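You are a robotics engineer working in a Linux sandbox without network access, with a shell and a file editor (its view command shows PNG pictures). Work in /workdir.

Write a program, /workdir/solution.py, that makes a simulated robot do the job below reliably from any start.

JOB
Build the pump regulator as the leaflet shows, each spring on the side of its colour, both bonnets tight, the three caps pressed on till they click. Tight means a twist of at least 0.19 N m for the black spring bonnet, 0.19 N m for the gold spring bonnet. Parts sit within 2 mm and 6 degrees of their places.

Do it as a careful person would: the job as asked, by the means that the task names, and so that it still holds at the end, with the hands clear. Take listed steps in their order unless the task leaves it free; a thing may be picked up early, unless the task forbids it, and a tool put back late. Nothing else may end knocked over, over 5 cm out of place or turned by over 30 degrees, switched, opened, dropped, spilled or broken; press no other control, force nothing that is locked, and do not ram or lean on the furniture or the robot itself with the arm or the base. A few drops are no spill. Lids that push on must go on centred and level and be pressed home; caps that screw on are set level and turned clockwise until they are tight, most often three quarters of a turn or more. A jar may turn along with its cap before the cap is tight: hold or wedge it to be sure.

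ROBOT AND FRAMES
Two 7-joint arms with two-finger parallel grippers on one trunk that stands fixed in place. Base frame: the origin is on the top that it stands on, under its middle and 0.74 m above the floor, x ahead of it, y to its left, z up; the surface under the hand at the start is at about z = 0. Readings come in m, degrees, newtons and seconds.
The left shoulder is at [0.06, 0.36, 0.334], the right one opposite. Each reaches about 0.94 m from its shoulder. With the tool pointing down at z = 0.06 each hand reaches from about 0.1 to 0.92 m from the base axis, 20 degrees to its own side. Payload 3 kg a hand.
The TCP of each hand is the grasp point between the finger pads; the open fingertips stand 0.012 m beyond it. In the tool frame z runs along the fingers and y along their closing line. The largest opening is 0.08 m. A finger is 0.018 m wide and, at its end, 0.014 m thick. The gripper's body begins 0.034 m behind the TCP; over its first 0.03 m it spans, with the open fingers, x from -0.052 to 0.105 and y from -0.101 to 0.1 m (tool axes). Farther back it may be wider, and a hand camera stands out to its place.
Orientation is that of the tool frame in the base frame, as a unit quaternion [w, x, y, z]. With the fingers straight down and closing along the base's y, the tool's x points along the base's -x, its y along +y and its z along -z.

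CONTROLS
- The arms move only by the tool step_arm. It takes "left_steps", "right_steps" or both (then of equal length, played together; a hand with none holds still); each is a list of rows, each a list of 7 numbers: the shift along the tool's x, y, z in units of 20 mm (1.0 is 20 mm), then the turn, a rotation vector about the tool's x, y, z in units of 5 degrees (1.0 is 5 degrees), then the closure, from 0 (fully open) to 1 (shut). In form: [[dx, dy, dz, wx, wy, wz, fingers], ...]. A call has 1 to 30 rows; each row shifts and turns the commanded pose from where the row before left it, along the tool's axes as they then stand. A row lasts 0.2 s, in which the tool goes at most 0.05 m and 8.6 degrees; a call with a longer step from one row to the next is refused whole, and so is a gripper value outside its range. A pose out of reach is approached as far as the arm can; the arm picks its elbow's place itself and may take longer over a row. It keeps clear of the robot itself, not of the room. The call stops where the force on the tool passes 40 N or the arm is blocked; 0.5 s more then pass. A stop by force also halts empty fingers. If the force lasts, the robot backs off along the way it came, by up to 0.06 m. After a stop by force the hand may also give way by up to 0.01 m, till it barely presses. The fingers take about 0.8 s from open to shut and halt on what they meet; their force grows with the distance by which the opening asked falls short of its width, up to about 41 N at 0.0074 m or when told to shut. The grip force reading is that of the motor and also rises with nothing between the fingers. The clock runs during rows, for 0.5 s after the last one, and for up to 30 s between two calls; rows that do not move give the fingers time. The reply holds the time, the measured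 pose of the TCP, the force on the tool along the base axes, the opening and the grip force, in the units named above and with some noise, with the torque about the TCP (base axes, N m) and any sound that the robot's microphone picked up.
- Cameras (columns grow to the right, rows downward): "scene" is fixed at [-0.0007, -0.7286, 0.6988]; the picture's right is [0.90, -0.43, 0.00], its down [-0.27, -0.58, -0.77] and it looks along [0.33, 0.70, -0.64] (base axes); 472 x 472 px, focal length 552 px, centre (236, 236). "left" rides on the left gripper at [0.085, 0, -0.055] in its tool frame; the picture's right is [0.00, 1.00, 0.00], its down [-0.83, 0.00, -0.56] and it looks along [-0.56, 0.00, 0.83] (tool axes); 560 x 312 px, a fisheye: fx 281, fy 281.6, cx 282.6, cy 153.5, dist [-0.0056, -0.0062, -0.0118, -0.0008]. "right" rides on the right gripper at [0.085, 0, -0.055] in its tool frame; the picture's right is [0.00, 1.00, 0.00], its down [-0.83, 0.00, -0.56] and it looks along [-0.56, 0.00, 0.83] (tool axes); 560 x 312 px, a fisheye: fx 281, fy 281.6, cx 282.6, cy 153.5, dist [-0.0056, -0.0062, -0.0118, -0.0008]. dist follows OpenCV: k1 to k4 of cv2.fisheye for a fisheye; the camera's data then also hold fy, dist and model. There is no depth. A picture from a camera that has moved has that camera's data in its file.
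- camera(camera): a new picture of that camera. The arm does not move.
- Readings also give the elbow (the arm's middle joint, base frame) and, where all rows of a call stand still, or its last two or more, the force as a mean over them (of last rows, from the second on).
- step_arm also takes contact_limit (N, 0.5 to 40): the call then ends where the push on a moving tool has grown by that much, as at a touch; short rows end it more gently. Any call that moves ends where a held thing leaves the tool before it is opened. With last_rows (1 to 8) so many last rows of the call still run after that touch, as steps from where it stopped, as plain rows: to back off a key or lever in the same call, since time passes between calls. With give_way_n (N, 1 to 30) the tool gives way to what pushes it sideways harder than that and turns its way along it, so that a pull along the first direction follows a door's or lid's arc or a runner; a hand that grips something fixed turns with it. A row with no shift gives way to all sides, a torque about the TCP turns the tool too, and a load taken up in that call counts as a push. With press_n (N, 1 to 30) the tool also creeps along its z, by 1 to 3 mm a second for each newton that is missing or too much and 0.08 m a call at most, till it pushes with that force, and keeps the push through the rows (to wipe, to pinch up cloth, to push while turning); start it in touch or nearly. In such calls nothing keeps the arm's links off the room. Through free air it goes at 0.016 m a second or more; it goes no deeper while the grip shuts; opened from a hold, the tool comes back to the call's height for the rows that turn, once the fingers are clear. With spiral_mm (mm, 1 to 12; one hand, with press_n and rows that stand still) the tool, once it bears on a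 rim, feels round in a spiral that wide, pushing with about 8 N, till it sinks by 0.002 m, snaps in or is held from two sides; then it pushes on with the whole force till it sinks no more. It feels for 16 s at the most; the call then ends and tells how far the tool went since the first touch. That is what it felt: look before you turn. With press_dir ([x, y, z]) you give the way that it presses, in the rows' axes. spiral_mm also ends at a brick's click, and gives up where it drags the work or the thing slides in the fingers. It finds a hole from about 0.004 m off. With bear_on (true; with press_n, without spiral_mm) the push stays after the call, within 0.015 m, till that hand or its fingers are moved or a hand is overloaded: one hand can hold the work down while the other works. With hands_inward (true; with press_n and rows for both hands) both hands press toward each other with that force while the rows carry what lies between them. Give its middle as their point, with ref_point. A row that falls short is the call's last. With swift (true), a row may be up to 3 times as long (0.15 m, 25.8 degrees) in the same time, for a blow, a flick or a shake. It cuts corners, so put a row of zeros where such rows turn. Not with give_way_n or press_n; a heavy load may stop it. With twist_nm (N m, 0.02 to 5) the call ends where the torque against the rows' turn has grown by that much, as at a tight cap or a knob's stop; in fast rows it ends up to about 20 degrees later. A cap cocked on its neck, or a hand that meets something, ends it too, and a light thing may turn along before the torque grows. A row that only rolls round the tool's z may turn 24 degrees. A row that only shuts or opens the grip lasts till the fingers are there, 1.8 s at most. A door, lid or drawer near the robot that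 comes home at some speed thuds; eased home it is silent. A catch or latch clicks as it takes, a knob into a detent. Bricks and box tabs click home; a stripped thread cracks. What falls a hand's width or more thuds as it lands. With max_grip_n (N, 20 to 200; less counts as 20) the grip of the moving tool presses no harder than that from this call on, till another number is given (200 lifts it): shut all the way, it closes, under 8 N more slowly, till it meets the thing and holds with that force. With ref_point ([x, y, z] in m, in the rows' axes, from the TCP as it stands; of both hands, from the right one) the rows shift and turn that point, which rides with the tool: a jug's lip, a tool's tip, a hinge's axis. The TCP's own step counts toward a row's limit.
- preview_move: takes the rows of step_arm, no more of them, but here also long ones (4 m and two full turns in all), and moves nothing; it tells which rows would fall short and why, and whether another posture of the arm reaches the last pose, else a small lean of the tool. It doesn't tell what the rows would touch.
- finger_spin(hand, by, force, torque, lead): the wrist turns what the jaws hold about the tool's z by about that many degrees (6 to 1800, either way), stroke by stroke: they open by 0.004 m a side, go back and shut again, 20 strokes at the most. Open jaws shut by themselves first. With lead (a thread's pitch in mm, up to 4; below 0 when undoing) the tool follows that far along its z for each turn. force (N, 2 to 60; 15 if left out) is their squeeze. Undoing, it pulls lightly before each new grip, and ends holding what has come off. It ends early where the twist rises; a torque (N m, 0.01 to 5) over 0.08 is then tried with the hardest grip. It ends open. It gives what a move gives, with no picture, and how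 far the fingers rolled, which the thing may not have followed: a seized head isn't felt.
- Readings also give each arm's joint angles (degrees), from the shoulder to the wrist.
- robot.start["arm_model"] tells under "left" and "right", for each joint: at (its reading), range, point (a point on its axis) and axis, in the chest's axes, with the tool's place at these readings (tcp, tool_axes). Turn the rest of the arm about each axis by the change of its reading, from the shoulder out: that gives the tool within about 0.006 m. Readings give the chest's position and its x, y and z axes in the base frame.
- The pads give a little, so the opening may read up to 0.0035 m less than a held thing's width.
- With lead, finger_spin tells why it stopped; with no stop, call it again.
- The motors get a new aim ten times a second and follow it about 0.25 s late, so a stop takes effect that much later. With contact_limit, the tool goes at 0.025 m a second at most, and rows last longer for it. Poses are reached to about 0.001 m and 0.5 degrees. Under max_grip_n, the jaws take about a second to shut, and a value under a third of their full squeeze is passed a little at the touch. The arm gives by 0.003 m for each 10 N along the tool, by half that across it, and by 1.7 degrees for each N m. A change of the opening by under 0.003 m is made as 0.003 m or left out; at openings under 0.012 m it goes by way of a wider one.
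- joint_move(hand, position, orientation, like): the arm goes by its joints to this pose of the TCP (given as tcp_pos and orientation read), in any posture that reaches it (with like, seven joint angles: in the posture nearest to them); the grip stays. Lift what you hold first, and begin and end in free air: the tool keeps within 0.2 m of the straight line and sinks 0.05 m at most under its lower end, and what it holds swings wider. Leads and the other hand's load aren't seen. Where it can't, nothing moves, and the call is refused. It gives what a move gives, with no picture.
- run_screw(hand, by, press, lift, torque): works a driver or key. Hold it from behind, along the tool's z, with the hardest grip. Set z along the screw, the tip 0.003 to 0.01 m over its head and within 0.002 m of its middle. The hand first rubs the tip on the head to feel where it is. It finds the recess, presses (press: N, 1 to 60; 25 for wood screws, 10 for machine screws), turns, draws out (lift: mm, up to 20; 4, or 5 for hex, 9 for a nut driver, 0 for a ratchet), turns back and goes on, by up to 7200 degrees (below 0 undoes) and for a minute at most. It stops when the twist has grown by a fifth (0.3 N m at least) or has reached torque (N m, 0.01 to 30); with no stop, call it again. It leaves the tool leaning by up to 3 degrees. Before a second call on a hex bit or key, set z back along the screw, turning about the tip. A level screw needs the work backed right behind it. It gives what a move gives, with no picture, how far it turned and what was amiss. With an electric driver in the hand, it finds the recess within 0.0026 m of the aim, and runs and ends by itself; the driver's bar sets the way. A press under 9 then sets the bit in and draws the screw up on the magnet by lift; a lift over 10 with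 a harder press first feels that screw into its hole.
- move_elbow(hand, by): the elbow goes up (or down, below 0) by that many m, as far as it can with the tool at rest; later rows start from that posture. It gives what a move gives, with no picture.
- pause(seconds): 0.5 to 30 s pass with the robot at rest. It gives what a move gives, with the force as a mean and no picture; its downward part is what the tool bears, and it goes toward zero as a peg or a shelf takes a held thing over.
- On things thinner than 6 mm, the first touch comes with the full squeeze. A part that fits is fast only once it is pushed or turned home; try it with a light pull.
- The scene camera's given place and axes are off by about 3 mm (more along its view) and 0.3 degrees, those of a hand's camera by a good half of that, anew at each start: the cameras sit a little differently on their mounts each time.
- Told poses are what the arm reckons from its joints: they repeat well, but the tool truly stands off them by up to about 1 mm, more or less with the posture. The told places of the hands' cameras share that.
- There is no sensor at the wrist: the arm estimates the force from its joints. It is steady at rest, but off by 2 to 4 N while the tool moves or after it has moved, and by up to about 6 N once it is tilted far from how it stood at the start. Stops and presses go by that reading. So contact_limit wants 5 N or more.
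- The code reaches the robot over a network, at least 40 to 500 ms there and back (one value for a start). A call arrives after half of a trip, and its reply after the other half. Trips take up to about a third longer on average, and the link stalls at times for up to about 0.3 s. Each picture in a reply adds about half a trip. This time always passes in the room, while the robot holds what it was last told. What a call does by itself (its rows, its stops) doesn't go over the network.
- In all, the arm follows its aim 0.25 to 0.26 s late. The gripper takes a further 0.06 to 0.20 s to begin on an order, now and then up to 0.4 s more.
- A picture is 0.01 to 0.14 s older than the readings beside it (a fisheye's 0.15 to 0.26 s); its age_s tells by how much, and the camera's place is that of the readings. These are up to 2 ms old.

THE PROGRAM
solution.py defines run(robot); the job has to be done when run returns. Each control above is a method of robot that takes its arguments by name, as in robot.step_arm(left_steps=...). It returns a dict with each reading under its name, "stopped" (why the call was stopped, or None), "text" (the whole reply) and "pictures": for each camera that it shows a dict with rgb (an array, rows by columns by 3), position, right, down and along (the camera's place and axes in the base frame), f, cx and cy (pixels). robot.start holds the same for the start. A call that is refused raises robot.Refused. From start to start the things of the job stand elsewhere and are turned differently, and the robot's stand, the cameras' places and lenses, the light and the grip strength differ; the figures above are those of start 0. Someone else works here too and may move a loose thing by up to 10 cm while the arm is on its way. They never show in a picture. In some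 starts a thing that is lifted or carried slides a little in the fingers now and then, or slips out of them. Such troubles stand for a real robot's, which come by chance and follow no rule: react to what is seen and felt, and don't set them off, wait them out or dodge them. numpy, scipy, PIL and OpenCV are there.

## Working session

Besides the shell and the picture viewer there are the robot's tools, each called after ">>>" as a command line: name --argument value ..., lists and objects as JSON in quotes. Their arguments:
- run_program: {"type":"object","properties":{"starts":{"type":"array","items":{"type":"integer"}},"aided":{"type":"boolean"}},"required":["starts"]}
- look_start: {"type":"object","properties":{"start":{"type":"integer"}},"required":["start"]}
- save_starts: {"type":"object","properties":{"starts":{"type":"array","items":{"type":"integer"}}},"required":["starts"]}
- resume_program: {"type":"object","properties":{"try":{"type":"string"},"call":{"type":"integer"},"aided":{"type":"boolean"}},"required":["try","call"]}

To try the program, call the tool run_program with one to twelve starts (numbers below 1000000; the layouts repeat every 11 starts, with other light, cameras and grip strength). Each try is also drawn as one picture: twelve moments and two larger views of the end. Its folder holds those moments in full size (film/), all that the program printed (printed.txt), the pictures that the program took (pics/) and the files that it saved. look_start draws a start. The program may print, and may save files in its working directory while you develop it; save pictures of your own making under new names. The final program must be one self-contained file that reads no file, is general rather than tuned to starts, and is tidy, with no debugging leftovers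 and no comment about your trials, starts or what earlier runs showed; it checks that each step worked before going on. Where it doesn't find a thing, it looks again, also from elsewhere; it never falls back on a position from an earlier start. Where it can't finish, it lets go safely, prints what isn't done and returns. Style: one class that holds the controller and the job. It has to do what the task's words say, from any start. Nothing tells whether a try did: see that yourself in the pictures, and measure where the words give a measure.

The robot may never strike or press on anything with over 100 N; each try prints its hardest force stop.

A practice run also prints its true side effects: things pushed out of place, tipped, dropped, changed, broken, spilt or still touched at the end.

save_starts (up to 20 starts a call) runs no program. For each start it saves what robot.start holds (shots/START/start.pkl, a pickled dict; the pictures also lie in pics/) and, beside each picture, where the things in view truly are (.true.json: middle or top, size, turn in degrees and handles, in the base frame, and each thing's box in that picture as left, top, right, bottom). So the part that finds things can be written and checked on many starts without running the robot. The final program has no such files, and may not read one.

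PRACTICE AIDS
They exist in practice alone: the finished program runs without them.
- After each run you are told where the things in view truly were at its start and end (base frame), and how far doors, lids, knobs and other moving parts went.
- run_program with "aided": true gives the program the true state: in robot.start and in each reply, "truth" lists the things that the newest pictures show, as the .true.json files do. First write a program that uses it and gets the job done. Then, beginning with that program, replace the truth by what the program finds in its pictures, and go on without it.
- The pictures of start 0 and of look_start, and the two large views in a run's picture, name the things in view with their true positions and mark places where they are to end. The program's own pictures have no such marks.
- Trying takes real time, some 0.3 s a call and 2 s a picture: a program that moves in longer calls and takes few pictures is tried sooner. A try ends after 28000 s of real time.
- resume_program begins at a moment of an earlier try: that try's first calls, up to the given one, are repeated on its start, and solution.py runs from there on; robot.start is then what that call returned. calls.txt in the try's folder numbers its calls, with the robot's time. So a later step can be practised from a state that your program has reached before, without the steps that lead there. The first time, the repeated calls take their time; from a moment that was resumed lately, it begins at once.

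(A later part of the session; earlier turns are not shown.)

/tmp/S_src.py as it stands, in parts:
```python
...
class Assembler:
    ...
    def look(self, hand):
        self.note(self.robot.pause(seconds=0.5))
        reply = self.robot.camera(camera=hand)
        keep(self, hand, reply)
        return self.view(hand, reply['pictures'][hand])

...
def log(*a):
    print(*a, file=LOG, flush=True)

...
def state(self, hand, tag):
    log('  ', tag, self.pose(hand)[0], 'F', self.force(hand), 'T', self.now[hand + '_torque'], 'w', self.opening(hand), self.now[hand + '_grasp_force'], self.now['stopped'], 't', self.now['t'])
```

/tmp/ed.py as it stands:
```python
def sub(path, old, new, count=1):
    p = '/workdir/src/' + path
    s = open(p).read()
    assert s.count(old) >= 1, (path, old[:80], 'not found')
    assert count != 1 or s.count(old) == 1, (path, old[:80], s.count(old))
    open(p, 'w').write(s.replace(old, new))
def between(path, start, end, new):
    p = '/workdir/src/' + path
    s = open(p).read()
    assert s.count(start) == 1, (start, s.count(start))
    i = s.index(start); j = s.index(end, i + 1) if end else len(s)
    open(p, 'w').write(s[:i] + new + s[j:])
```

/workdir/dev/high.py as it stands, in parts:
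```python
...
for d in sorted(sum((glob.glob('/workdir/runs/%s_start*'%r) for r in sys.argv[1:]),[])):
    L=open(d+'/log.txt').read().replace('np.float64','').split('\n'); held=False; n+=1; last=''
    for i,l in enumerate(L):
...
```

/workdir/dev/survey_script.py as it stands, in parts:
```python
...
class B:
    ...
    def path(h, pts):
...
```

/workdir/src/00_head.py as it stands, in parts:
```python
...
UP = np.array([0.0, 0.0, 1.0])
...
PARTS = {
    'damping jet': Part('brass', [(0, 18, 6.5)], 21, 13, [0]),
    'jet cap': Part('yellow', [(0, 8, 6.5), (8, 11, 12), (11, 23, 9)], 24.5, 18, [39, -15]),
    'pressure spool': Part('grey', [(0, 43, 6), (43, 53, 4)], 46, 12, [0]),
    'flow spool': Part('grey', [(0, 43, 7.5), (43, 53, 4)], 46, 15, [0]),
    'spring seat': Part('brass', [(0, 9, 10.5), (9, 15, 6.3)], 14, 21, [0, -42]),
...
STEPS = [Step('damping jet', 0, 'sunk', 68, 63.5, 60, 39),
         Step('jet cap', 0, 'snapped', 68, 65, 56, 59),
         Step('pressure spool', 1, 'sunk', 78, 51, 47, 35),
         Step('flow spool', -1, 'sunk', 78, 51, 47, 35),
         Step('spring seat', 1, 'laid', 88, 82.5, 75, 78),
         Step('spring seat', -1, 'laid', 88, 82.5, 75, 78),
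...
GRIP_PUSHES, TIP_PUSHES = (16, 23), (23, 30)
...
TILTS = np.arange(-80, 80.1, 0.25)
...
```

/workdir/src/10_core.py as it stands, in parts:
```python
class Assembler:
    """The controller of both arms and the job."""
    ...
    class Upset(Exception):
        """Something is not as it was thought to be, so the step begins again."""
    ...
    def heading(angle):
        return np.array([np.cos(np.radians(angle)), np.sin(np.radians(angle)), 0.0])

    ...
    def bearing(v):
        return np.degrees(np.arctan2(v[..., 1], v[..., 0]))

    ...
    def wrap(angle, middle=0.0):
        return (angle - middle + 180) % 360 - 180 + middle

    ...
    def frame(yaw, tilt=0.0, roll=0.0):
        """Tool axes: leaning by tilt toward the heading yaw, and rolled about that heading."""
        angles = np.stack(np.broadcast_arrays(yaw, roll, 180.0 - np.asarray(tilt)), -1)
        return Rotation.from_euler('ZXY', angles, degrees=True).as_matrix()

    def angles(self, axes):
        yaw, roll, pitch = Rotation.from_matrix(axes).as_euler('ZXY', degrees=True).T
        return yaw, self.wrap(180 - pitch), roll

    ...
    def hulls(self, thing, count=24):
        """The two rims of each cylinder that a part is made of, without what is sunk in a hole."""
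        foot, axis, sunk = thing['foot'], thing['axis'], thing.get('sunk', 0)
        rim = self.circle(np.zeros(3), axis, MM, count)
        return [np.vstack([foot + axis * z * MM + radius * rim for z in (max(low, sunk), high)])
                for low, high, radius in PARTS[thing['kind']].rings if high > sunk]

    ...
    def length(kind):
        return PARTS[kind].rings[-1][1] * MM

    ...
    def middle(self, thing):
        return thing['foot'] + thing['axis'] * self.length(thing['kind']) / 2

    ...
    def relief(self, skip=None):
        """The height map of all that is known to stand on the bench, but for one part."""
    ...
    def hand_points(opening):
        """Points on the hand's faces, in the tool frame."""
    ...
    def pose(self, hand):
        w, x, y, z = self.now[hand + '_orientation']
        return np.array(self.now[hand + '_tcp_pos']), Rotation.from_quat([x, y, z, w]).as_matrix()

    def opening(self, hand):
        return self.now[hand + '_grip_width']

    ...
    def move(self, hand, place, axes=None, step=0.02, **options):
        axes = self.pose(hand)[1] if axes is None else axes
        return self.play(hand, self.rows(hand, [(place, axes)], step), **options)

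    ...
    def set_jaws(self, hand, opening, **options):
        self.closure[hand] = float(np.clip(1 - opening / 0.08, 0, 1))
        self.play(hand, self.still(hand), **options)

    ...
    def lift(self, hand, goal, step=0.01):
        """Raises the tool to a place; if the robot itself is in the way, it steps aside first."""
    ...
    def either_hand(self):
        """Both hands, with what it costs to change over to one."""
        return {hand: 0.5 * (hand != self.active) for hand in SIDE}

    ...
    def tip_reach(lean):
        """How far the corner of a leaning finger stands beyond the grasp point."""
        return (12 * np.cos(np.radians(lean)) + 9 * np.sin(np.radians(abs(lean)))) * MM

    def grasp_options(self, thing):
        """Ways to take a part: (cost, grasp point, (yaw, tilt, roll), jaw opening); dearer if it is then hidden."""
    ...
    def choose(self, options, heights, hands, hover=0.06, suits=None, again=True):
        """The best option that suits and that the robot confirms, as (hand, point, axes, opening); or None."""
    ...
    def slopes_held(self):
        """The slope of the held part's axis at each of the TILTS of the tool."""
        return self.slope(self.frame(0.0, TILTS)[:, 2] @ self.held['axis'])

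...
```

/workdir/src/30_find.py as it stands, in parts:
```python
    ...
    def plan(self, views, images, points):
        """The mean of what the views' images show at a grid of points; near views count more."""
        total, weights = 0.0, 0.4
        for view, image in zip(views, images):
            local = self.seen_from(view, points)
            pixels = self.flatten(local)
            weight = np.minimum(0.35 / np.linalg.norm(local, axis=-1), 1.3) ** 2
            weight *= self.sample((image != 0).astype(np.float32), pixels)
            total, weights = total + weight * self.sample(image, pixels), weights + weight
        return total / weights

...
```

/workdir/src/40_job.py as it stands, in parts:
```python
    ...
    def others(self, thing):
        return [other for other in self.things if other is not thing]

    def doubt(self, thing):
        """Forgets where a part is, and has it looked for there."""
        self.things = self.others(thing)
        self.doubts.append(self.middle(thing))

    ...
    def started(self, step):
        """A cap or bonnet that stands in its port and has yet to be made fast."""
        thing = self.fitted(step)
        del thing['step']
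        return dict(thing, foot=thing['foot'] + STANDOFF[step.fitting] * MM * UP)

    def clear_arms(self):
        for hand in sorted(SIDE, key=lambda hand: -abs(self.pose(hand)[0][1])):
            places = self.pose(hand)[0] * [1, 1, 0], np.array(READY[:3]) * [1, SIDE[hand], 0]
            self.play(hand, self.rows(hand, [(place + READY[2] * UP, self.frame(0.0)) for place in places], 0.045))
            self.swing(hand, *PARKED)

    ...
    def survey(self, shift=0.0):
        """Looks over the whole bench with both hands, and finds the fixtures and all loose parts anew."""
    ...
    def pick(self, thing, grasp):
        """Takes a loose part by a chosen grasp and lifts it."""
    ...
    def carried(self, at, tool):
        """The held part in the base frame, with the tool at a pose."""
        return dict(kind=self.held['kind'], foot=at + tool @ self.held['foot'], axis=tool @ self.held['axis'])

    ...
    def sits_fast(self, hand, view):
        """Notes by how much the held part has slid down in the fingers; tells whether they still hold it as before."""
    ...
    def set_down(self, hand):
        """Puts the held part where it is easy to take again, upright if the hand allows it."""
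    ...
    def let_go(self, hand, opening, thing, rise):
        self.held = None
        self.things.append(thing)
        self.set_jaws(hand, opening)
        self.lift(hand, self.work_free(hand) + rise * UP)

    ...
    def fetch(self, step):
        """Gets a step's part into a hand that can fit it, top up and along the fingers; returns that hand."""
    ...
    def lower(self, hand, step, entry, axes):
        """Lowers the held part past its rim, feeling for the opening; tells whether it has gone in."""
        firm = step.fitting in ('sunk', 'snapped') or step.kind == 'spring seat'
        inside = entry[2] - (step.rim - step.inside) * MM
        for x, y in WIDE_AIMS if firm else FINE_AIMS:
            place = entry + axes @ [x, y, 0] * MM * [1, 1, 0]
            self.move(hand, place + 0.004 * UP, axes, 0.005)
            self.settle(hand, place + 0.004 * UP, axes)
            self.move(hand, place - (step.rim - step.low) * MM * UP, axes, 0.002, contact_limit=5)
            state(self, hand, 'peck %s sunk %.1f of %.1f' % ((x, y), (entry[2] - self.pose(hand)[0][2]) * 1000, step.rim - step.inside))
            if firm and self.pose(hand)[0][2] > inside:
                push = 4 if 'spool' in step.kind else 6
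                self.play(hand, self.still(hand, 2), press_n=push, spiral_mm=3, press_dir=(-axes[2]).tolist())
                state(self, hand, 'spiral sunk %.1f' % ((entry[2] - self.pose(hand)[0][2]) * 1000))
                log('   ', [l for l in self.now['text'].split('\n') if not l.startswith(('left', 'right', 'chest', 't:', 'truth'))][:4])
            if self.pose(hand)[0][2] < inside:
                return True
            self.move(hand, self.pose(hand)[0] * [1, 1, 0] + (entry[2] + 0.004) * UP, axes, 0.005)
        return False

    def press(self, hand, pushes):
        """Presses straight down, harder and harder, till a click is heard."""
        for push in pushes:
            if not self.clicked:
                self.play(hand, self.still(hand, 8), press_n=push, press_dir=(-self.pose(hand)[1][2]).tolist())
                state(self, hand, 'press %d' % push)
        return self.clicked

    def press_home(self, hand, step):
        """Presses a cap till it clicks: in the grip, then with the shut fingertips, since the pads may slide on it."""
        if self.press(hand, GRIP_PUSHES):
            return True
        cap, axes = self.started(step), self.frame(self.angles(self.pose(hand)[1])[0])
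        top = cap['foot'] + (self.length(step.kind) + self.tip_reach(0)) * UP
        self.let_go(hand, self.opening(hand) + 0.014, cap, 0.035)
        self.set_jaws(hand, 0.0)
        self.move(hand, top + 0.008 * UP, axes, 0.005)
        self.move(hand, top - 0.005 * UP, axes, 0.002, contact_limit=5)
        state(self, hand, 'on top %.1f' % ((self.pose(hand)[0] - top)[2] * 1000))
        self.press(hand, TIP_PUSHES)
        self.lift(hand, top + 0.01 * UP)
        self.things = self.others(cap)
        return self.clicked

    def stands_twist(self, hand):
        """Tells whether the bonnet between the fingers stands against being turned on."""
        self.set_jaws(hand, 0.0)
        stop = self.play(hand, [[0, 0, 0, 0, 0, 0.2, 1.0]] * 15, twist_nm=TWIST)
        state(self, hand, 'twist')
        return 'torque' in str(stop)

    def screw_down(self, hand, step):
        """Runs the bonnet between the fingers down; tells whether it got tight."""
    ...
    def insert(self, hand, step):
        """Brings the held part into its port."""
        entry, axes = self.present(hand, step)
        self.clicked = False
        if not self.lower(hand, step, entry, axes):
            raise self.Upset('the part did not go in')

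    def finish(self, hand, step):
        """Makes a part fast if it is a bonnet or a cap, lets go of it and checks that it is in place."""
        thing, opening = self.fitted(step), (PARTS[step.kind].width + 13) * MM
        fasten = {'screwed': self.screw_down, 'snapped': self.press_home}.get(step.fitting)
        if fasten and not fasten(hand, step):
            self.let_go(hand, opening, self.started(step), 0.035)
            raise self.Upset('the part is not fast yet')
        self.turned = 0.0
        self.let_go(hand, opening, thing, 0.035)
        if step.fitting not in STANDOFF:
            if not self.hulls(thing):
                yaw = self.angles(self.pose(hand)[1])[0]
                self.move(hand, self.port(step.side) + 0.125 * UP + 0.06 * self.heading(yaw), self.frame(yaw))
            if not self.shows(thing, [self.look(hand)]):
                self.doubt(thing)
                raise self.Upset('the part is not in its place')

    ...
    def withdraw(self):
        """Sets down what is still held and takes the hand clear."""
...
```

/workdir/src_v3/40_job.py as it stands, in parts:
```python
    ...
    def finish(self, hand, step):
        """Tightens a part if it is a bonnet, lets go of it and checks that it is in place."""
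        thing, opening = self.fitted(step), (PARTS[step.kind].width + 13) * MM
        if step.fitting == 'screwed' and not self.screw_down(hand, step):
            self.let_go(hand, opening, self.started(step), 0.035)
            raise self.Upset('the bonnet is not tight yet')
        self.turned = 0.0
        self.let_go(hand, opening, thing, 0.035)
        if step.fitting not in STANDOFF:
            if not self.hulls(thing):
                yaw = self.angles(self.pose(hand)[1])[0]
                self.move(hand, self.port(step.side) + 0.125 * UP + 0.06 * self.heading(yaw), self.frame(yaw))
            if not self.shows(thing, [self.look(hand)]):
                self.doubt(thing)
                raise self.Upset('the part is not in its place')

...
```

View /tmp/a.png

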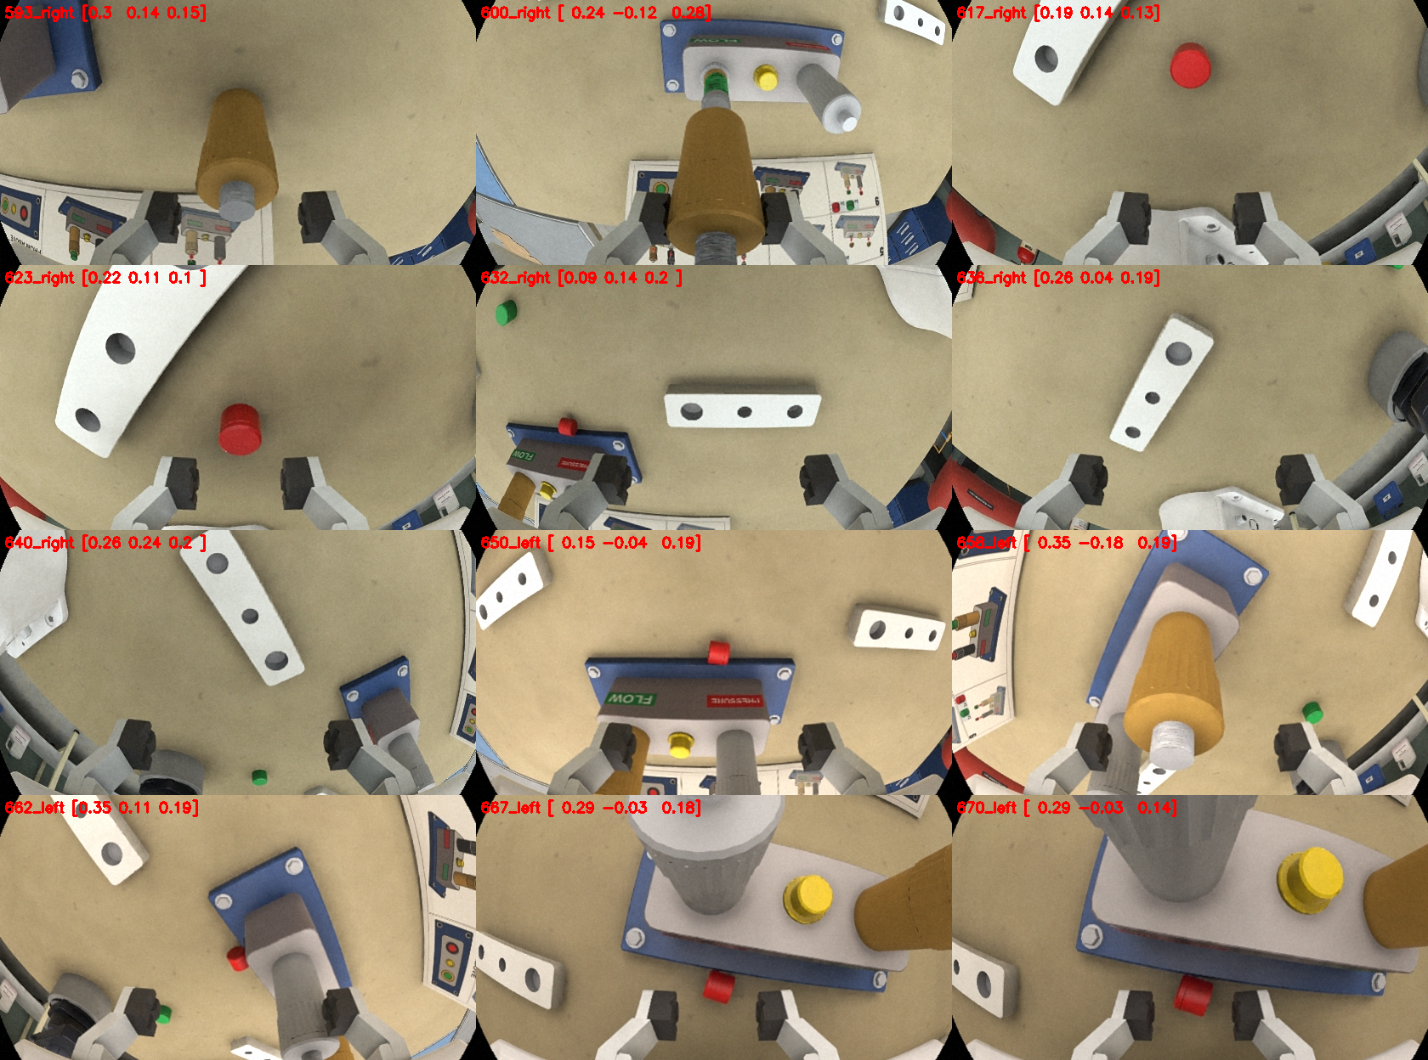

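>>> resume_program --try "046_start108" --call 576 --aided true

```text
start 108: the program ran to its end; ended at 1821 s after 519 calls; force stops 0; side effects: none; picture: runs/047_start108/film.png
truly, at the start (base frame, m): pressure spool middle [0.173, -0.227, 0.033], turned -76.0 degrees; spring seat middle [0.114, 0.199, 0.008], turned -68.0 degrees; red regulator spring middle [0.159, -0.062, 0.018], turned -148.0 degrees; spring guide middle [0.13, -0.151, 0.011], turned 72.0 degrees; flow spool middle [0.379, 0.071, 0.027], turned 73.0 degrees; spring seat middle [0.277, -0.261, 0.008], turned 24.0 degrees; green regulator spring middle [0.252, 0.025, 0.018], turned 27.0 degrees; spring guide middle [0.309, 0.058, 0.011], turned -119.0 degrees; damping jet middle [0.379, -0.05, 0.009], turned -115.0 degrees; black spring bonnet middle [0.452, -0.343, 0.017], turned 59.0 degrees; red tamper cap middle [0.161, 0.177, 0.009], turned 148.0 degrees; gold spring bonnet middle [0.425, 0.233, 0.019], turned 97.0 degrees; green tamper cap middle [0.113, -0.081, 0.009], turned 158.0 degrees; jet cap middle [0.421, 0.029, 0.012], turned -164.0 degrees; regulator leaflet middle [0.574, -0.039, 0.133], turned -88.0 degrees
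truly, at the end (base frame, m): spring seat middle [0.319, -0.118, 0.086], turned 157.0 degrees; red regulator spring middle [0.32, -0.022, 0.105], turned 21.0 degrees; spring guide middle [0.321, -0.021, 0.122], turned -37.0 degrees; green regulator spring middle [0.478, -0.127, 0.01], turned 70.0 degrees; spring guide middle [0.423, -0.119, 0.009], turned 21.0 degrees; black spring bonnet middle [0.403, -0.38, 0.018], turned -60.0 degrees; red tamper cap middle [0.146, 0.345, 0.011], turned -37.0 degrees; gold spring bonnet middle [0.428, 0.237, 0.019], turned 15.0 degrees; green tamper cap middle [0.113, -0.081, 0.009], turned 158.0 degrees; jet cap middle [0.32, -0.07, 0.071], turned -154.0 degrees; valve coil middle [0.363, -0.96, 0.022], turned -90.0 degrees
Not done (the red tamper cap could not be fitted: something has been moved): red tamper cap, green tamper cap
```

>>> resume_program --try "046_start108" --call 694 --aided true

```text
start 108: the program ran to its end; ended at 2146 s after 595 calls; force stops 0; side effects: none; picture: runs/048_start108/film.png
truly, at the start (base frame, m): pressure spool middle [0.173, -0.227, 0.033], turned -76.0 degrees; spring seat middle [0.114, 0.199, 0.008], turned -68.0 degrees; red regulator spring middle [0.159, -0.062, 0.018], turned -148.0 degrees; spring guide middle [0.13, -0.151, 0.011], turned 72.0 degrees; flow spool middle [0.379, 0.071, 0.027], turned 73.0 degrees; spring seat middle [0.277, -0.261, 0.008], turned 24.0 degrees; green regulator spring middle [0.252, 0.025, 0.018], turned 27.0 degrees; spring guide middle [0.309, 0.058, 0.011], turned -119.0 degrees; damping jet middle [0.379, -0.05, 0.009], turned -115.0 degrees; black spring bonnet middle [0.452, -0.343, 0.017], turned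 59.0 degrees; red tamper cap middle [0.161, 0.177, 0.009], turned 148.0 degrees; gold spring bonnet middle [0.425, 0.233, 0.019], turned 97.0 degrees; green tamper cap middle [0.113, -0.081, 0.009], turned 158.0 degrees; jet cap middle [0.421, 0.029, 0.012], turned -164.0 degrees; regulator leaflet middle [0.574, -0.039, 0.133], turned -88.0 degrees
truly, at the end (base frame, m): spring seat middle [0.319, -0.118, 0.086], turned 157.0 degrees; red regulator spring middle [0.32, -0.022, 0.105], turned 23.0 degrees; spring guide middle [0.32, -0.021, 0.122], turned -35.0 degrees; green regulator spring middle [0.478, -0.127, 0.01], turned 70.0 degrees; spring guide middle [0.423, -0.119, 0.009], turned 21.0 degrees; black spring bonnet middle [0.403, -0.38, 0.018], turned -60.0 degrees; red tamper cap middle [0.322, -0.022, 0.141], turned 7.0 degrees; gold spring bonnet middle [0.421, 0.235, 0.019], turned -176.0 degrees; green tamper cap middle [0.113, -0.081, 0.009], turned 158.0 degrees; jet cap middle [0.32, -0.07, 0.071], turned -154.0 degrees; valve coil middle [0.363, -0.96, 0.022], turned -90.0 degrees
Not done (the red tamper cap could not be fitted: the part lies a little otherwise): red tamper cap, green tamper cap
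```

```bash
cd /workdir; for r in 047 048; do echo == $r; sed -e 's/np.float64//g; s/np.float32//g' runs/${r}_start108/log.txt | grep -E "UPSET|LOST|review|carrier gone|rivals|shut|set down|TOUCH|  try|truth red tamper|peck" | cut -c1-150 | head -48; done; cat src/exp6.py
```

```text
== 047
         truth red tamper cap upright [0.1622 0.1762 0.009 ] err [ 1.2 -0.8  0. ] tilt 0 age 0
  try 0.0 right [0.1622 0.1762 0.017 ] [130   0   0] 0.037000000000000005
   rivals 0.92 [0.92, 0.57]
         truth red tamper cap upright [0.1628 0.1754 0.009 ] err [ 1.8 -1.6  0. ] tilt 0 age 0
   rivals 0.89 [0.89, 0.63]
         truth red tamper cap upright [0.1627 0.1755 0.009 ] err [ 1.7 -1.5  0. ] tilt 0 age 0
   shut [0.1631 0.1751 0.0177] F [-0.7  0.9 -0.9] T [-0.2, 0.13, 0.19] w 0.0198 42.9 None t 1102.5
  try 0.0 right [ 0.3194 -0.022   0.1717] [0. 0. 0.] 0.0318
         truth red tamper cap upright [ 0.3186 -0.0216  0.1894] err [-1.4 -0.6 -0.6] tilt 0 age 0
   peck (0, 0) sunk 15.3 of 6.5 [ 0.3196 -0.0226  0.1534] F [ 0.5  0.7 -0.9] T [0.04, 0.21, 0.19] w 0.0198 42.4 None t 1116.8
UPSET the part is not fast yet
  try 0.0 right [ 0.32  -0.022  0.158] [350   0   0] 0.037000000000000005
   rivals 0.02 [0.25, 0.09]
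         truth red tamper cap upright [ 0.3075 -0.0195  0.15  ] err [-12.5   1.5 -40. ] tilt 0 age 1
UPSET the part is not as it seemed
  try 0.0 right [ 0.29  -0.022  0.201] [0 0 0] 0.08
  try 0.0 right [ 0.335 -0.048  0.201] [120   0   0] 0.08
  try 0.0 right [0.36   0.0473 0.201 ] [240   0   0] 0.08
         truth red tamper cap inverted [0.489  0.0653 0.009 ] err [ 2.  -0.7  0. ] tilt 180 age 0
  try 3.2 left [0.485  0.0646 0.0168] [10 27  0] 0.037000000000000005
   rivals 0.88 [0.88, 0.74]
         truth red tamper cap inverted [0.4896 0.0666 0.009 ] err [2.6 0.6 0. ] tilt 180 age 0
   rivals 0.85 [0.85, 0.61]
         truth red tamper cap inverted [0.4894 0.0665 0.009 ] err [2.4 0.5 0. ] tilt 180 age 0
   shut [0.4857 0.0658 0.0164] F [-1.9 -3.9 -0.7] T [0.42, -0.28, 0.2] w 0.0198 42.9 None t 1193.0
  try 2.2 left [0.3793 0.1717 0.017 ] [210. -52.   0.] 0.0358
   set down -1.9 [0.3799 0.1717 0.0151] F [-3.1 -2.5 -1. ] T [0.11, -0.31, 0.16] w 0.0198 42.5 stopped in row 10 (left hand): the force on the tool ch
  try 1.7 left [0.3925 0.179  0.017 ] [-150.   33.    0.] 0.045
   rivals 0.76 [0.55, 0.75]
         truth red tamper cap lying [0.3795 0.1681 0.0105] err [-3.5 -2.9 -0.5] tilt 90 age 0
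UPSET the part lies a little otherwise
  try 1.7 left [0.3865 0.1719 0.017 ] [-151.   33.    0.] 0.045
   rivals 0.9 [0.67, 0.9]
         truth red tamper cap lying [0.3795 0.1681 0.0105] err [-3.5 -2.9 -0.5] tilt 90 age 0
   rivals 0.59 [0.37, 0.59]
         truth red tamper cap lying [0.3795 0.1681 0.0105] err [-3.5 -2.9 -0.5] tilt 90 age 0
   shut [0.3868 0.1721 0.0173] F [-1.5  0.2  0.8] T [0.09, -0.06, 0.05] w 0.02 42.6 None t 1235.4
  try 1.2 left [0.3555 0.1432 0.0183] [ 30. -54.   0.] 0.036000000000000004
   set down 5.7 [0.3556 0.1427 0.024 ] F [-2.5 -0.1  1.2] T [0.24, -0.01, 0.03] w 0.02 42.9 stopped in row 3 (left hand): the force on the tool change
  try 0.0 right [0.3506 0.1398 0.017 ] [0 0 0] 0.037000000000000005
      review red tamper cap 0.13 fit 0.41 seen 0.98 [6. 6. 0.]
   rivals 0.38 [0.68, 0.89]
         truth red tamper cap lying [0.3633 0.1482 0.0105] err [-1.7 -0.8 -0.5] tilt 90 age 0
UPSET the part lies a little otherwise
  try 1.7 right [0.3704 0.1519 0.017 ] [-153.   33.    0.] 0.045
   rivals 0.9 [0.65, 0.9]
         truth red tamper cap lying [0.3663 0.1501 0.0105] err [ 1.3  1.1 -0.5] tilt 90 age 0
UPSET the part lies a little otherwise
== 048
         truth red tamper cap upright [0.1621 0.176  0.009 ] err [ 1.1 -1.   0. ] tilt 0 age 0
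  try 0.0 right [0.1621 0.176  0.017 ] [140   0   0] 0.037000000000000005
   rivals 0.91 [0.91, 0.56]
         truth red tamper cap upright [0.1633 0.1755 0.009 ] err [ 2.3 -1.5  0. ] tilt 0 age 0
   rivals 0.86 [0.86, 0.64]
         truth red tamper cap upright [0.1631 0.1757 0.009 ] err [ 2.1 -1.3  0. ] tilt 0 age 0
   shut [0.1627 0.1756 0.0171] F [-1.   0.2 -1.3] T [-0.05, 0.16, 0.07] w 0.02 43.2 None t 1331.5
  try 0.0 right [ 0.3203 -0.022   0.1711] [ 0. -0.  0.] 0.032
         truth red tamper cap upright [ 0.3203 -0.0212  0.187 ] err [-2.7 -0.2 -1. ] tilt 0 age 0
   peck (0, 0) sunk 14.6 of 6.5 [ 0.3214 -0.0221  0.1535] F [-1.2  0.9 -1.8] T [-0.11, 0.18, 0.23] w 0.02 43.0 None t 1347.2
UPSET the part is not fast yet
  try 0.0 right [ 0.32  -0.022  0.158] [350   0   0] 0.037000000000000005
   rivals 0.03 [0.25, 0.07]
         truth red tamper cap upright [ 0.3067 -0.0195  0.15  ] err [-16.3   1.5 -38. ] tilt 0 age 1
UPSET the part is not as it seemed
  try 0.0 right [ 0.29  -0.022  0.201] [0 0 0] 0.08
  try 0.0 right [ 0.335 -0.048  0.201] [120   0   0] 0.08
  try 0.0 right [0.36   0.0473 0.201 ] [240   0   0] 0.08
         truth red tamper cap upright [0.5039 0.001  0.009 ] err [ 1.9 -0.  -2. ] tilt 90 age 0
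  try 6.7 left [0.5    0.0003 0.0184] [10 10  0] 0.029
   rivals 0.78 [0.79, 0.91]
         truth red tamper cap lying [0.5039 0.0023 0.0105] err [ 1.9  1.3 -0.5] tilt 90 age 0
UPSET the part lies a little otherwise
  try 5.3 left [ 0.4923 -0.0012  0.0209] [10. 27.  8.] 0.033
   rivals 0.9 [0.72, 0.9]
         truth red tamper cap lying [0.5054 0.0023 0.0105] err [ 3.4  1.3 -0.5] tilt 90 age 0
   rivals 0.89 [0.6, 0.88]
         truth red tamper cap lying [0.5056 0.0024 0.0105] err [ 3.6  1.4 -0.5] tilt 90 age 0
   shut [ 0.494  -0.0013  0.0203] F [-0.7 -0.9  0.4] T [-0.07, -0.14, 0.16] w 0.0198 43.1 None t 1427.5
  try 2.3 left [0.3227 0.1092 0.0229] [ 30. -58.   0.] 0.0358
   set down -2.7 [0.323  0.1093 0.0202] F [-1.2  2.5  2.7] T [0.12, -0.17, 0.13] w 0.0198 42.8 stopped in row 11 (left hand): the force on the tool ch
  try 0.0 right [0.316  0.1055 0.017 ] [50  0  0] 0.037000000000000005
   rivals 0.9 [0.9, 0.56]
         truth red tamper cap upright [0.3144 0.1038 0.009 ] err [-1.6 -2.2  0. ] tilt 0 age 0
   rivals 0.86 [0.86, 0.62]
         truth red tamper cap upright [0.3147 0.1038 0.009 ] err [-1.3 -2.2  0. ] tilt 0 age 0
   shut [0.3141 0.1036 0.0165] F [-0.4  0.3 -0.4] T [-0.07, 0.12, 0.1] w 0.0198 43.1 None t 1474.8
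  try 0.0 right [ 0.3195 -0.022   0.1705] [ 0. -0.  0.] 0.0318
         truth red tamper cap upright [ 0.3205 -0.0217  0.1879] err [-1.5  0.3 -0.1] tilt 0 age 0
   peck (0, 0) sunk 15.1 of 6.5 [ 0.3195 -0.0211  0.1524] F [-1.3  0.8 -0.3] T [0.05, 0.07, 0.2] w 0.0198 43.0 None t 1487.6
UPSET the part is not fast yet
  try 0.0 right [ 0.32  -0.022  0.158] [350   0   0] 0.037000000000000005
   rivals 0.04 [0.13, 0.04]
         truth red tamper cap upright [ 0.3171 -0.0206  0.15  ] err [ -4.9   1.4 -38. ] tilt 0 age 1
      review red tamper cap 0.12 fit -0.98 seen 0.66 [-6.   2.5  0. ]
UPSET something has been moved
  try 0.0 right [ 0.29  -0.022  0.201] [0 0 0] 0.08
  try 0.0 right [ 0.335 -0.048  0.201] [120   0   0] 0.08

def run(robot):
    a = Assembler(robot)
    a.clear_arms(); a.survey()
    todo = [('damping jet', 1), ('red tamper cap', 2), ('spring seat', 2), ('green tamper cap', 1), ('jet cap', 2), ('spring guide', 2), ('flow spool', 1), ('red regulator spring', 1)]
    for kind, turns in todo:
        log('=====', kind, a.now['t'])
        step = next(s for s in STEPS if s.kind == kind)
        thing = next(t for t in a.things if t['kind'] == kind)
        real = PARTS[kind]
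        try:
            for goal in ('lying', 'inverted')[:turns]:
                if goal == 'inverted':
                    L = real['rings'][-1][1]
                    PARTS[kind] = dict(real, rings=[(L - h, L - l, r) for l, h, r in real['rings'][::-1]])
                    thing.update(foot=thing['foot'] + thing['axis'] * a.length(kind), axis=-thing['axis'])
                for _ in range(4):
                    opts = [o for o in a.grasp_options(thing) if goal != 'lying' or abs(o[2][1]) in (33, 50)]
                    grasp = a.choose(opts, a.relief(thing))
                    try:
                        a.pick(thing, grasp); break
                    except a.Upset as e:
                        log('UPSET', e)
                        if a.doubts:
                            a.look_round(a.doubts.pop()); thing = a.things[-1]
                if goal == 'lying':
                    ht = a.holding_tilt
                    a.holding_tilt = lambda rise: ht(0)
                    a.set_down(grasp[0])
                    del a.holding_tilt
                else:
                    a.set_down(grasp[0])
                thing = a.things[-1]
            PARTS[kind] = real
            log('RECOVER', kind, a.now['t'])
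            a.doubt(thing)
            hidden = [t for t in a.things if t['kind'] == kind]
            search = a.search
            a.search = lambda step: [t for t in search(step) if not any(t is h for h in hidden)]
            for _ in range(8):
                try:
                    if a.held: a.set_down(a.active)
                    hand = a.fetch(step); break
                except a.Upset as e: log('UPSET', e)
            del a.search
            log('RECOVERED', kind, a.now['t'])
            a.set_down(hand)
        except Exception as e:
            import traceback; log(traceback.format_exc())
            PARTS[kind] = real
            if a.held: a.set_down(a.active)
```

```bash
cd /workdir; python3 - <<'EOF'
import sys; sys.path.insert(0, '/tmp')
from ed import *
f = '40_job.py'
sub(f, """            if self.pose(hand)[0][2] < inside:
                return True""", """            if self.pose(hand)[0][2] < inside and (step.fitting != 'snapped' or self.press_home(hand, step)):
                return True""")
between(f, '    def press_home(self, hand, step):', '    def stands_twist(self', '''    def press_home(self, hand, step):
        """Presses a cap till it clicks; if it sits on its seat but the pads slide on it, with the shut fingertips."""
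        cap, (at, tool) = self.started(step), self.pose(hand)
        seated = np.linalg.norm(self.carried(at, tool)['foot'] - cap['foot']) < 0.003
        log('   seated', np.round((self.carried(at, tool)['foot'] - cap['foot']) * 1000, 1))
        if self.press(hand, GRIP_PUSHES) or not seated:
            return self.clicked
        top, axes = cap['foot'] + (self.length(step.kind) + self.tip_reach(0)) * UP, self.frame(self.angles(tool)[0])
        self.let_go(hand, self.opening(hand) + 0.014, cap, 0.035)
        self.set_jaws(hand, 0.0)
        self.move(hand, top + 0.008 * UP, axes, 0.005)
        self.move(hand, top - 0.005 * UP, axes, 0.002, contact_limit=5)
        state(self, hand, 'on top %.1f' % ((self.pose(hand)[0] - top)[2] * 1000))
        self.press(hand, TIP_PUSHES)
        self.lift(hand, top + 0.01 * UP)
        if not self.clicked:
            raise self.Upset('the cap has not clicked')
        self.things = self.others(cap)
        return True

''')
sub(f, '''        """Makes a part fast if it is a bonnet or a cap, lets go of it and checks that it is in place."""''', '''        """Tightens a part if it is a bonnet, lets go of it and checks that it is in place."""''')
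sub(f, '''        fasten = {'screwed': self.screw_down, 'snapped': self.press_home}.get(step.fitting)
        if fasten and not fasten(hand, step):
            self.let_go(hand, opening, self.started(step), 0.035)
            raise self.Upset('the part is not fast yet')''', '''        if step.fitting == 'screwed' and not self.screw_down(hand, step):
            self.let_go(hand, opening, self.started(step), 0.035)
            raise self.Upset('the bonnet is not tight yet')''')
EOF
cat > src/exp11.py <<'EOF'


def run(robot):
    """Lays parts down, takes each once by a pad-edge corner grasp, and has the job's own code raise it again."""
    import traceback
    a = Assembler(robot)
    a.clear_arms(); a.survey()
    dice = np.random.default_rng(int(abs(robot.start['left_tcp_pos'][0]) * 1e4))
    for kind in ['red tamper cap', 'spring seat', 'spring guide', 'green regulator spring', 'jet cap', 'damping jet', 'green tamper cap']:
        log('=====', kind, a.now['t'])
        step = next(s for s in STEPS if s.kind == kind)
        twins = [t for t in a.things if t['kind'] == kind][1:]
        search = a.search
        a.search = lambda step: [t for t in search(step) if not any(np.linalg.norm(t['foot'] - h['foot']) < 0.005 for h in twins)] or search(step)
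        def take(choice):
            for _ in range(6):
                try:
                    thing = a.search(step)[0]
                    grasp = a.choose([o for o in a.grasp_options(thing) if choice(thing, o)] or a.grasp_options(thing), a.relief(thing), a.either_hand())
                    a.pick(thing, grasp)
                    return grasp[0]
                except a.Upset as e:
                    log('UPSET', e)
                    if a.held: a.set_down(a.active)
        try:
            hand = take(lambda t, o: o[2][1] == -50)
            def lay(hand):
                ups = a.frame(0.0, TILTS)[:, 2]
                heights = -(np.vstack(a.hulls(a.held)) @ ups.T).min(0)
                possible = heights + (a.hand_points(a.opening(hand)) @ ups.T).min(0) > 0.0012
                best = np.argmin(np.where(possible, np.abs(a.slopes_held() - min(PARTS[kind].lies, key=abs)), 999))
                return TILTS[best], heights[best]
            a.resting_tilt = lay
            try: a.set_down(hand)
            finally: del a.resting_tilt
            a.doubt(a.things[-1])
            tilt, shift = [(-50, 0.007), (-50, 0.01), (-41, 0.01), (33, 0.01), (0, 0.01), (26, 0.007)][dice.integers(6)]
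            aim = [90, 90, 0, 45][dice.integers(4)]
            log('CORNER', kind, tilt, shift, aim, a.now['t'])
            def corner(t, o):
                off = (o[1] - a.middle(t)) @ a.heading(o[2][0])
                skew = abs(a.wrap(2 * (o[2][0] - a.bearing(t['axis']) - aim))) / 2
                return o[0] >= 18 and o[2][1] == tilt and abs(off + np.sign(tilt + 0.1) * shift) < 1e-4 and skew < 12
            hand = take(corner)
            log('RECOVER', kind, a.now['t'])
            for n in range(16):
                try:
                    if a.held: a.set_down(a.active)
                    hand = a.fetch(step)
                    log('RECOVERED', kind, n, a.now['t'])
                    a.sits_fast(hand, a.look(hand))
                    a.set_down(hand)
                    break
                except a.Upset as e: log('UPSET', e)
        except Exception as e:
            log(traceback.format_exc())
            if a.held: a.set_down(a.active)
        del a.search
    a.withdraw()
EOF
./build.sh src/exp11.py && echo ok
```

```text
ok
```

>>> run_program --starts '[96,97,99,102]' --aided true

```text
start 96: the program ran to its end; ended at 2001 s after 1015 calls; force stops 0; side effects: none; picture: runs/049_start96/film.png
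truly, at the start (base frame, m): pressure spool middle [0.225, -0.211, 0.033], turned -83.0 degrees; spring seat middle [0.376, 0.257, 0.008], turned 117.0 degrees; red regulator spring middle [0.345, -0.161, 0.018], turned 70.0 degrees; spring guide middle [0.357, -0.355, 0.011], turned 172.0 degrees; flow spool middle [0.316, 0.276, 0.027], turned -5.0 degrees; spring seat middle [0.399, 0.053, 0.008], turned 66.0 degrees; green regulator spring middle [0.335, 0.159, 0.018], turned 35.0 degrees; damping jet middle [0.209, 0.107, 0.009], turned -105.0 degrees; black spring bonnet middle [0.399, 0.134, 0.017], turned -104.0 degrees; red tamper cap middle [0.229, 0.147, 0.009], turned -116.0 degrees; gold spring bonnet middle [0.237, 0.007, 0.019], turned -105.0 degrees; green tamper cap middle [0.376, -0.245, 0.009], turned -94.0 degrees; jet cap middle [0.171, -0.02, 0.012], turned 14.0 degrees; regulator leaflet middle [0.567, 0.135, 0.133], turned -94.0 degrees; left spool carrier middle [0.231, -0.261, 0.009], turned -83.0 degrees
truly, at the end (base frame, m): spring seat middle [0.419, -0.14, 0.008], turned 49.0 degrees; spring seat middle [0.399, 0.053, 0.008], turned 66.0 degrees; green regulator spring middle [0.491, -0.175, 0.018], turned -137.0 degrees; damping jet middle [0.281, -0.14, 0.009], turned -144.0 degrees; black spring bonnet middle [0.399, 0.134, 0.017], turned -104.0 degrees; gold spring bonnet middle [0.237, 0.007, 0.019], turned -105.0 degrees; green tamper cap middle [0.421, -0.211, 0.009], turned 94.0 degrees; valve coil middle [0.364, -0.86, 0.022], turned -90.0 degrees; valve coil middle [0.364, -0.935, 0.022], turned -90.0 degrees

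start 97: the program ran to its end; ended at 1202 s after 590 calls; force stops 0; side effects: none; picture: runs/049_start97/film.png
truly, at the start (base frame, m): pressure spool middle [0.173, -0.227, 0.033], turned -76.0 degrees; spring seat middle [0.114, 0.199, 0.008], turned -68.0 degrees; red regulator spring middle [0.159, -0.062, 0.018], turned -148.0 degrees; spring guide middle [0.13, -0.151, 0.011], turned 72.0 degrees; flow spool middle [0.379, 0.071, 0.027], turned 73.0 degrees; spring seat middle [0.277, -0.261, 0.008], turned 24.0 degrees; green regulator spring middle [0.252, 0.025, 0.018], turned 27.0 degrees; spring guide middle [0.309, 0.058, 0.011], turned -119.0 degrees; damping jet middle [0.379, -0.05, 0.009], turned -115.0 degrees; black spring bonnet middle [0.452, -0.343, 0.017], turned 59.0 degrees; red tamper cap middle [0.161, 0.177, 0.009], turned 148.0 degrees; gold spring bonnet middle [0.424, 0.233, 0.019], turned 97.0 degrees; green tamper cap middle [0.113, -0.081, 0.009], turned 158.0 degrees; jet cap middle [0.421, 0.029, 0.012], turned -164.0 degrees; regulator leaflet middle [0.574, -0.039, 0.133], turned -88.0 degrees
truly, at the end (base frame, m):

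start 99: the program ran to its end; ended at 1267 s after 775 calls; force stops 0; side effects: none; picture: runs/049_start99/film.png
truly, at the start (base frame, m): pressure spool middle [0.358, -0.251, 0.033], turned -116.0 degrees; red regulator spring middle [0.407, -0.116, 0.018], turned -119.0 degrees; spring guide middle [0.38, -0.009, 0.011], turned 116.0 degrees; spring seat middle [0.384, -0.433, 0.008], turned -42.0 degrees; green regulator spring middle [0.345, 0.261, 0.018], turned -58.0 degrees; spring guide middle [0.511, 0.268, 0.011], turned -91.0 degrees; damping jet middle [0.087, -0.01, 0.009], turned 144.0 degrees; black spring bonnet middle [0.281, -0.265, 0.018], turned -162.0 degrees; red tamper cap middle [0.283, 0.082, 0.009], turned 28.0 degrees; gold spring bonnet middle [0.208, 0.021, 0.019], turned 168.0 degrees; green tamper cap middle [0.257, -0.073, 0.009], turned -119.0 degrees; jet cap middle [0.304, 0.132, 0.012], turned 30.0 degrees; regulator leaflet middle [0.578, -0.131, 0.133], turned -92.0 degrees; left spool carrier middle [0.336, -0.295, 0.009], turned -116.0 degrees
truly, at the end (base frame, m): pressure spool middle [0.358, -0.251, 0.033], turned -116.0 degrees; spring seat middle [0.068, -0.114, 0.008], turned -164.0 degrees; red regulator spring middle [0.407, -0.116, 0.018], turned -119.0 degrees; spring guide middle [0.317, 0.212, 0.009], turned -156.0 degrees; flow spool middle [0.124, 0.191, 0.027], turned -9.0 degrees; spring seat middle [0.385, 0.141, 0.008], turned -88.0 degrees; green regulator spring middle [0.454, 0.141, 0.018], turned 101.0 degrees; spring guide middle [0.511, 0.268, 0.011], turned -91.0 degrees; damping jet middle [0.384, 0.211, 0.009], turned -104.0 degrees; black spring bonnet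 middle [0.281, -0.265, 0.018], turned -162.0 degrees; red tamper cap middle [0.419, 0.071, 0.009], turned 104.0 degrees; gold spring bonnet middle [0.208, 0.021, 0.019], turned 168.0 degrees; green tamper cap middle [0.157, -0.069, 0.012], turned -13.0 degrees; valve coil middle [0.364, -0.96, 0.022], turned -90.0 degrees

start 102: the program ran to its end; ended at 1687 s after 935 calls; force stops 0; side effects: none; picture: runs/049_start102/film.png
truly, at the start (base frame, m): pressure spool middle [0.259, -0.068, 0.033], turned -85.0 degrees; spring seat middle [0.228, 0.122, 0.008], turned -83.0 degrees; red regulator spring middle [0.41, -0.045, 0.018], turned 111.0 degrees; spring guide middle [0.323, -0.289, 0.011], turned 54.0 degrees; flow spool middle [0.296, 0.258, 0.027], turned 115.0 degrees; spring seat middle [0.202, -0.202, 0.008], turned -116.0 degrees; green regulator spring middle [0.176, 0.069, 0.018], turned -104.0 degrees; spring guide middle [0.478, 0.278, 0.011], turned 43.0 degrees; damping jet middle [0.155, 0.019, 0.009], turned -60.0 degrees; black spring bonnet middle [0.401, -0.235, 0.017], turned -135.0 degrees; red tamper cap middle [0.368, 0.311, 0.009], turned 65.0 degrees; gold spring bonnet middle [0.094, 0.179, 0.019], turned -101.0 degrees; green tamper cap middle [0.195, -0.09, 0.009], turned 111.0 degrees; jet cap middle [0.118, 0.007, 0.012], turned 10.0 degrees; regulator leaflet middle [0.56, 0.028, 0.133], turned -91.0 degrees; left spool carrier middle [0.263, -0.118, 0.009], turned -85.0 degrees
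truly, at the end (base frame, m):
```

```bash
cd /workdir; cat > dev/cor.py <<'EOF'
import sys, glob, re
for f in sorted(glob.glob(f'/workdir/runs/{sys.argv[1]}_start*/log.txt')):
    print('##', f.split('/')[-2]); out = []
    L = open(f).read().replace('np.float64', '').split('\n')
    for k, l in enumerate(L):
        w = l.split()
        if not w: continue
        if w[0] == '=====': print(' '.join(out)); out = [' '.join(w[1:-1]) + ':']
        elif w[0] == 'CORNER': out.append('| CORNER ' + ','.join(w[-4:-1]))
        elif w[0] == 'RECOVER': out.append('| REC')
        elif w[0] == 'RECOVERED': out.append('OK n=' + w[-2])
        elif w[0] == 'shut': out.append('g' + re.search(r' w ([\d.]+)', l).group(1)[3:])
        elif w[0] == 'set': out.append('s' + w[2])
        elif w[0] == 'UPSET' and 'set down first' not in l: out.append('<' + ' '.join(w[-2:]) + '>')
        elif w[0] in ('TOUCH', 'CLINGS'): out.append(w[0])
        elif w[0] == 'sits': out.append('sits' + w[w.index([x for x in w if x[0] in '01'][0])])
        elif 'Failed' in l or 'Error' in l: out.append(l.strip()[-60:])
    print(' '.join(out))
EOF
python3 dev/cor.py 049
```

```text
## 049_start102

red tamper cap: g201 s1.0 | CORNER -50,0.007,45 g251 | REC s-0.1 <little otherwise> g198 s1.3 g198 OK n=2 sits0.91 s0.4
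spring seat: TypeError: cannot unpack non-iterable NoneType object
spring guide: g195 s-0.6 | CORNER 33,0.01,90 g198 | REC s0.8 <been moved> g195 s1.6 <little otherwise> g195 OK n=3 sits0.55 s-0.0
green regulator spring: g185 s0.2 | CORNER 26,0.007,0 g188 | REC s-0.0 g188 s-0.9 g195 OK n=1 sits0.86 s-0.4
jet cap: g165 s0.8 | CORNER 26,0.007,90 g228 | REC s0.3 g165 s0.3 g168 OK n=1 sits0.79 s0.1
damping jet: g119
green tamper cap: g234 s1.4 | CORNER 33,0.01,90 g175 <grasp missed> g175 <grasp missed> g175 <grasp missed> g175 <grasp missed> g175 <grasp missed> g175 <grasp missed> | REC <get there> g234 s-0.3 <little otherwise> g234 OK n=3 sits0.88 s-0.3
## 049_start96

red tamper cap: TypeError: cannot unpack non-iterable NoneType object
spring seat: g2 s1.1 | CORNER -41,0.01,90 g145 | REC s-0.1 <little otherwise> g198 s-2.2 g202 OK n=2 sits0.75 s-0.2
spring guide: g196 s0.6 | CORNER -50,0.007,0 TypeError: cannot unpack non-iterable NoneType object
green regulator spring: g193 s1.4 | CORNER 33,0.01,45 g191 | REC s-0.1 <been moved> g191 s0.0 <little otherwise> g191 s-1.1 g2 <slipped out> g191 s0.4 g191 OK n=6 sits0.87 s-0.1
jet cap: g168 s3.0 | CORNER 33,0.01,90 g242 | REC s-0.1 g223 s-1.6 g17 OK n=1 sits0.77 s-0.0
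damping jet: g12 s-1.0 | CORNER 0,0.01,0 g12 | REC s-0.1 g117 s-2.1 g12 OK n=1 sits0.85 s-0.2
green tamper cap: g237 s1.0 | CORNER 26,0.007,90 g177 <grasp missed> g177 <grasp missed> g177 <grasp missed> g177 <grasp missed> g175 <grasp missed> g177 <grasp missed> | REC g237 s0.8 <little otherwise> g239 OK n=2 sits0.88 s-0.0
## 049_start97

red tamper cap: g2 <slipped out> g204 s1.2 | CORNER 0,0.01,0 g2 | REC s-0.5 g2 s-1.7 g2 OK n=1 sits0.89 s-0.1
spring seat: g196 s-0.1 | CORNER 26,0.007,45 g204 | REC s-0.3 <little otherwise> g <grasp missed> <little otherwise> g2 s-2.5 g2 OK n=4 sits0.8 s-0.1
spring guide: g192 s-0.7 | CORNER 33,0.01,90 TypeError: cannot unpack non-iterable NoneType object
green regulator spring: g189 s1.1 | CORNER 0,0.01,90 g37 | REC s-0.0 <little otherwise> g192 s-0.8 g2 OK n=2 sits0.87 s0.3
jet cap: TypeError: cannot unpack non-iterable NoneType object
damping jet: TypeError: cannot unpack non-iterable NoneType object
green tamper cap: TypeError: cannot unpack non-iterable NoneType object
## 049_start99

red tamper cap: g201 s1.2 | CORNER -41,0.01,90 g174 | REC s-0.2 <little otherwise> g201 s0.7 g201 OK n=2 sits0.85 s-0.2
spring seat: g201 s-0.4 | CORNER 26,0.007,90 g147 | REC s0.6 <little otherwise> g195 s-1.1 g201 OK n=2 sits0.77 s-0.1
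spring guide: g198 s-0.4 | CORNER -50,0.01,90 TypeError: cannot unpack non-iterable NoneType object
green regulator spring: g189 s0.7 | CORNER 26,0.007,45 g387 | REC s-0.1 g189 s-0.8 g195 OK n=1 sits0.84 s-0.1
jet cap: g168 s-1.1 | CORNER -41,0.01,90 g222 | REC s-0.1 g225 s-2.9 g171 OK n=1 sits0.78 s-0.1
damping jet: g12 s-1.0 | CORNER 26,0.007,45 g117 | REC s3.0 g12 OK n=0 sits0.8 s-0.1
green tamper cap: g234 s-0.3 | CORNER 26,0.007,90 g177 <grasp missed> g177 <grasp missed> g174 <grasp missed> g174 <grasp missed> TypeError: cannot unpack non-iterable NoneType object
```

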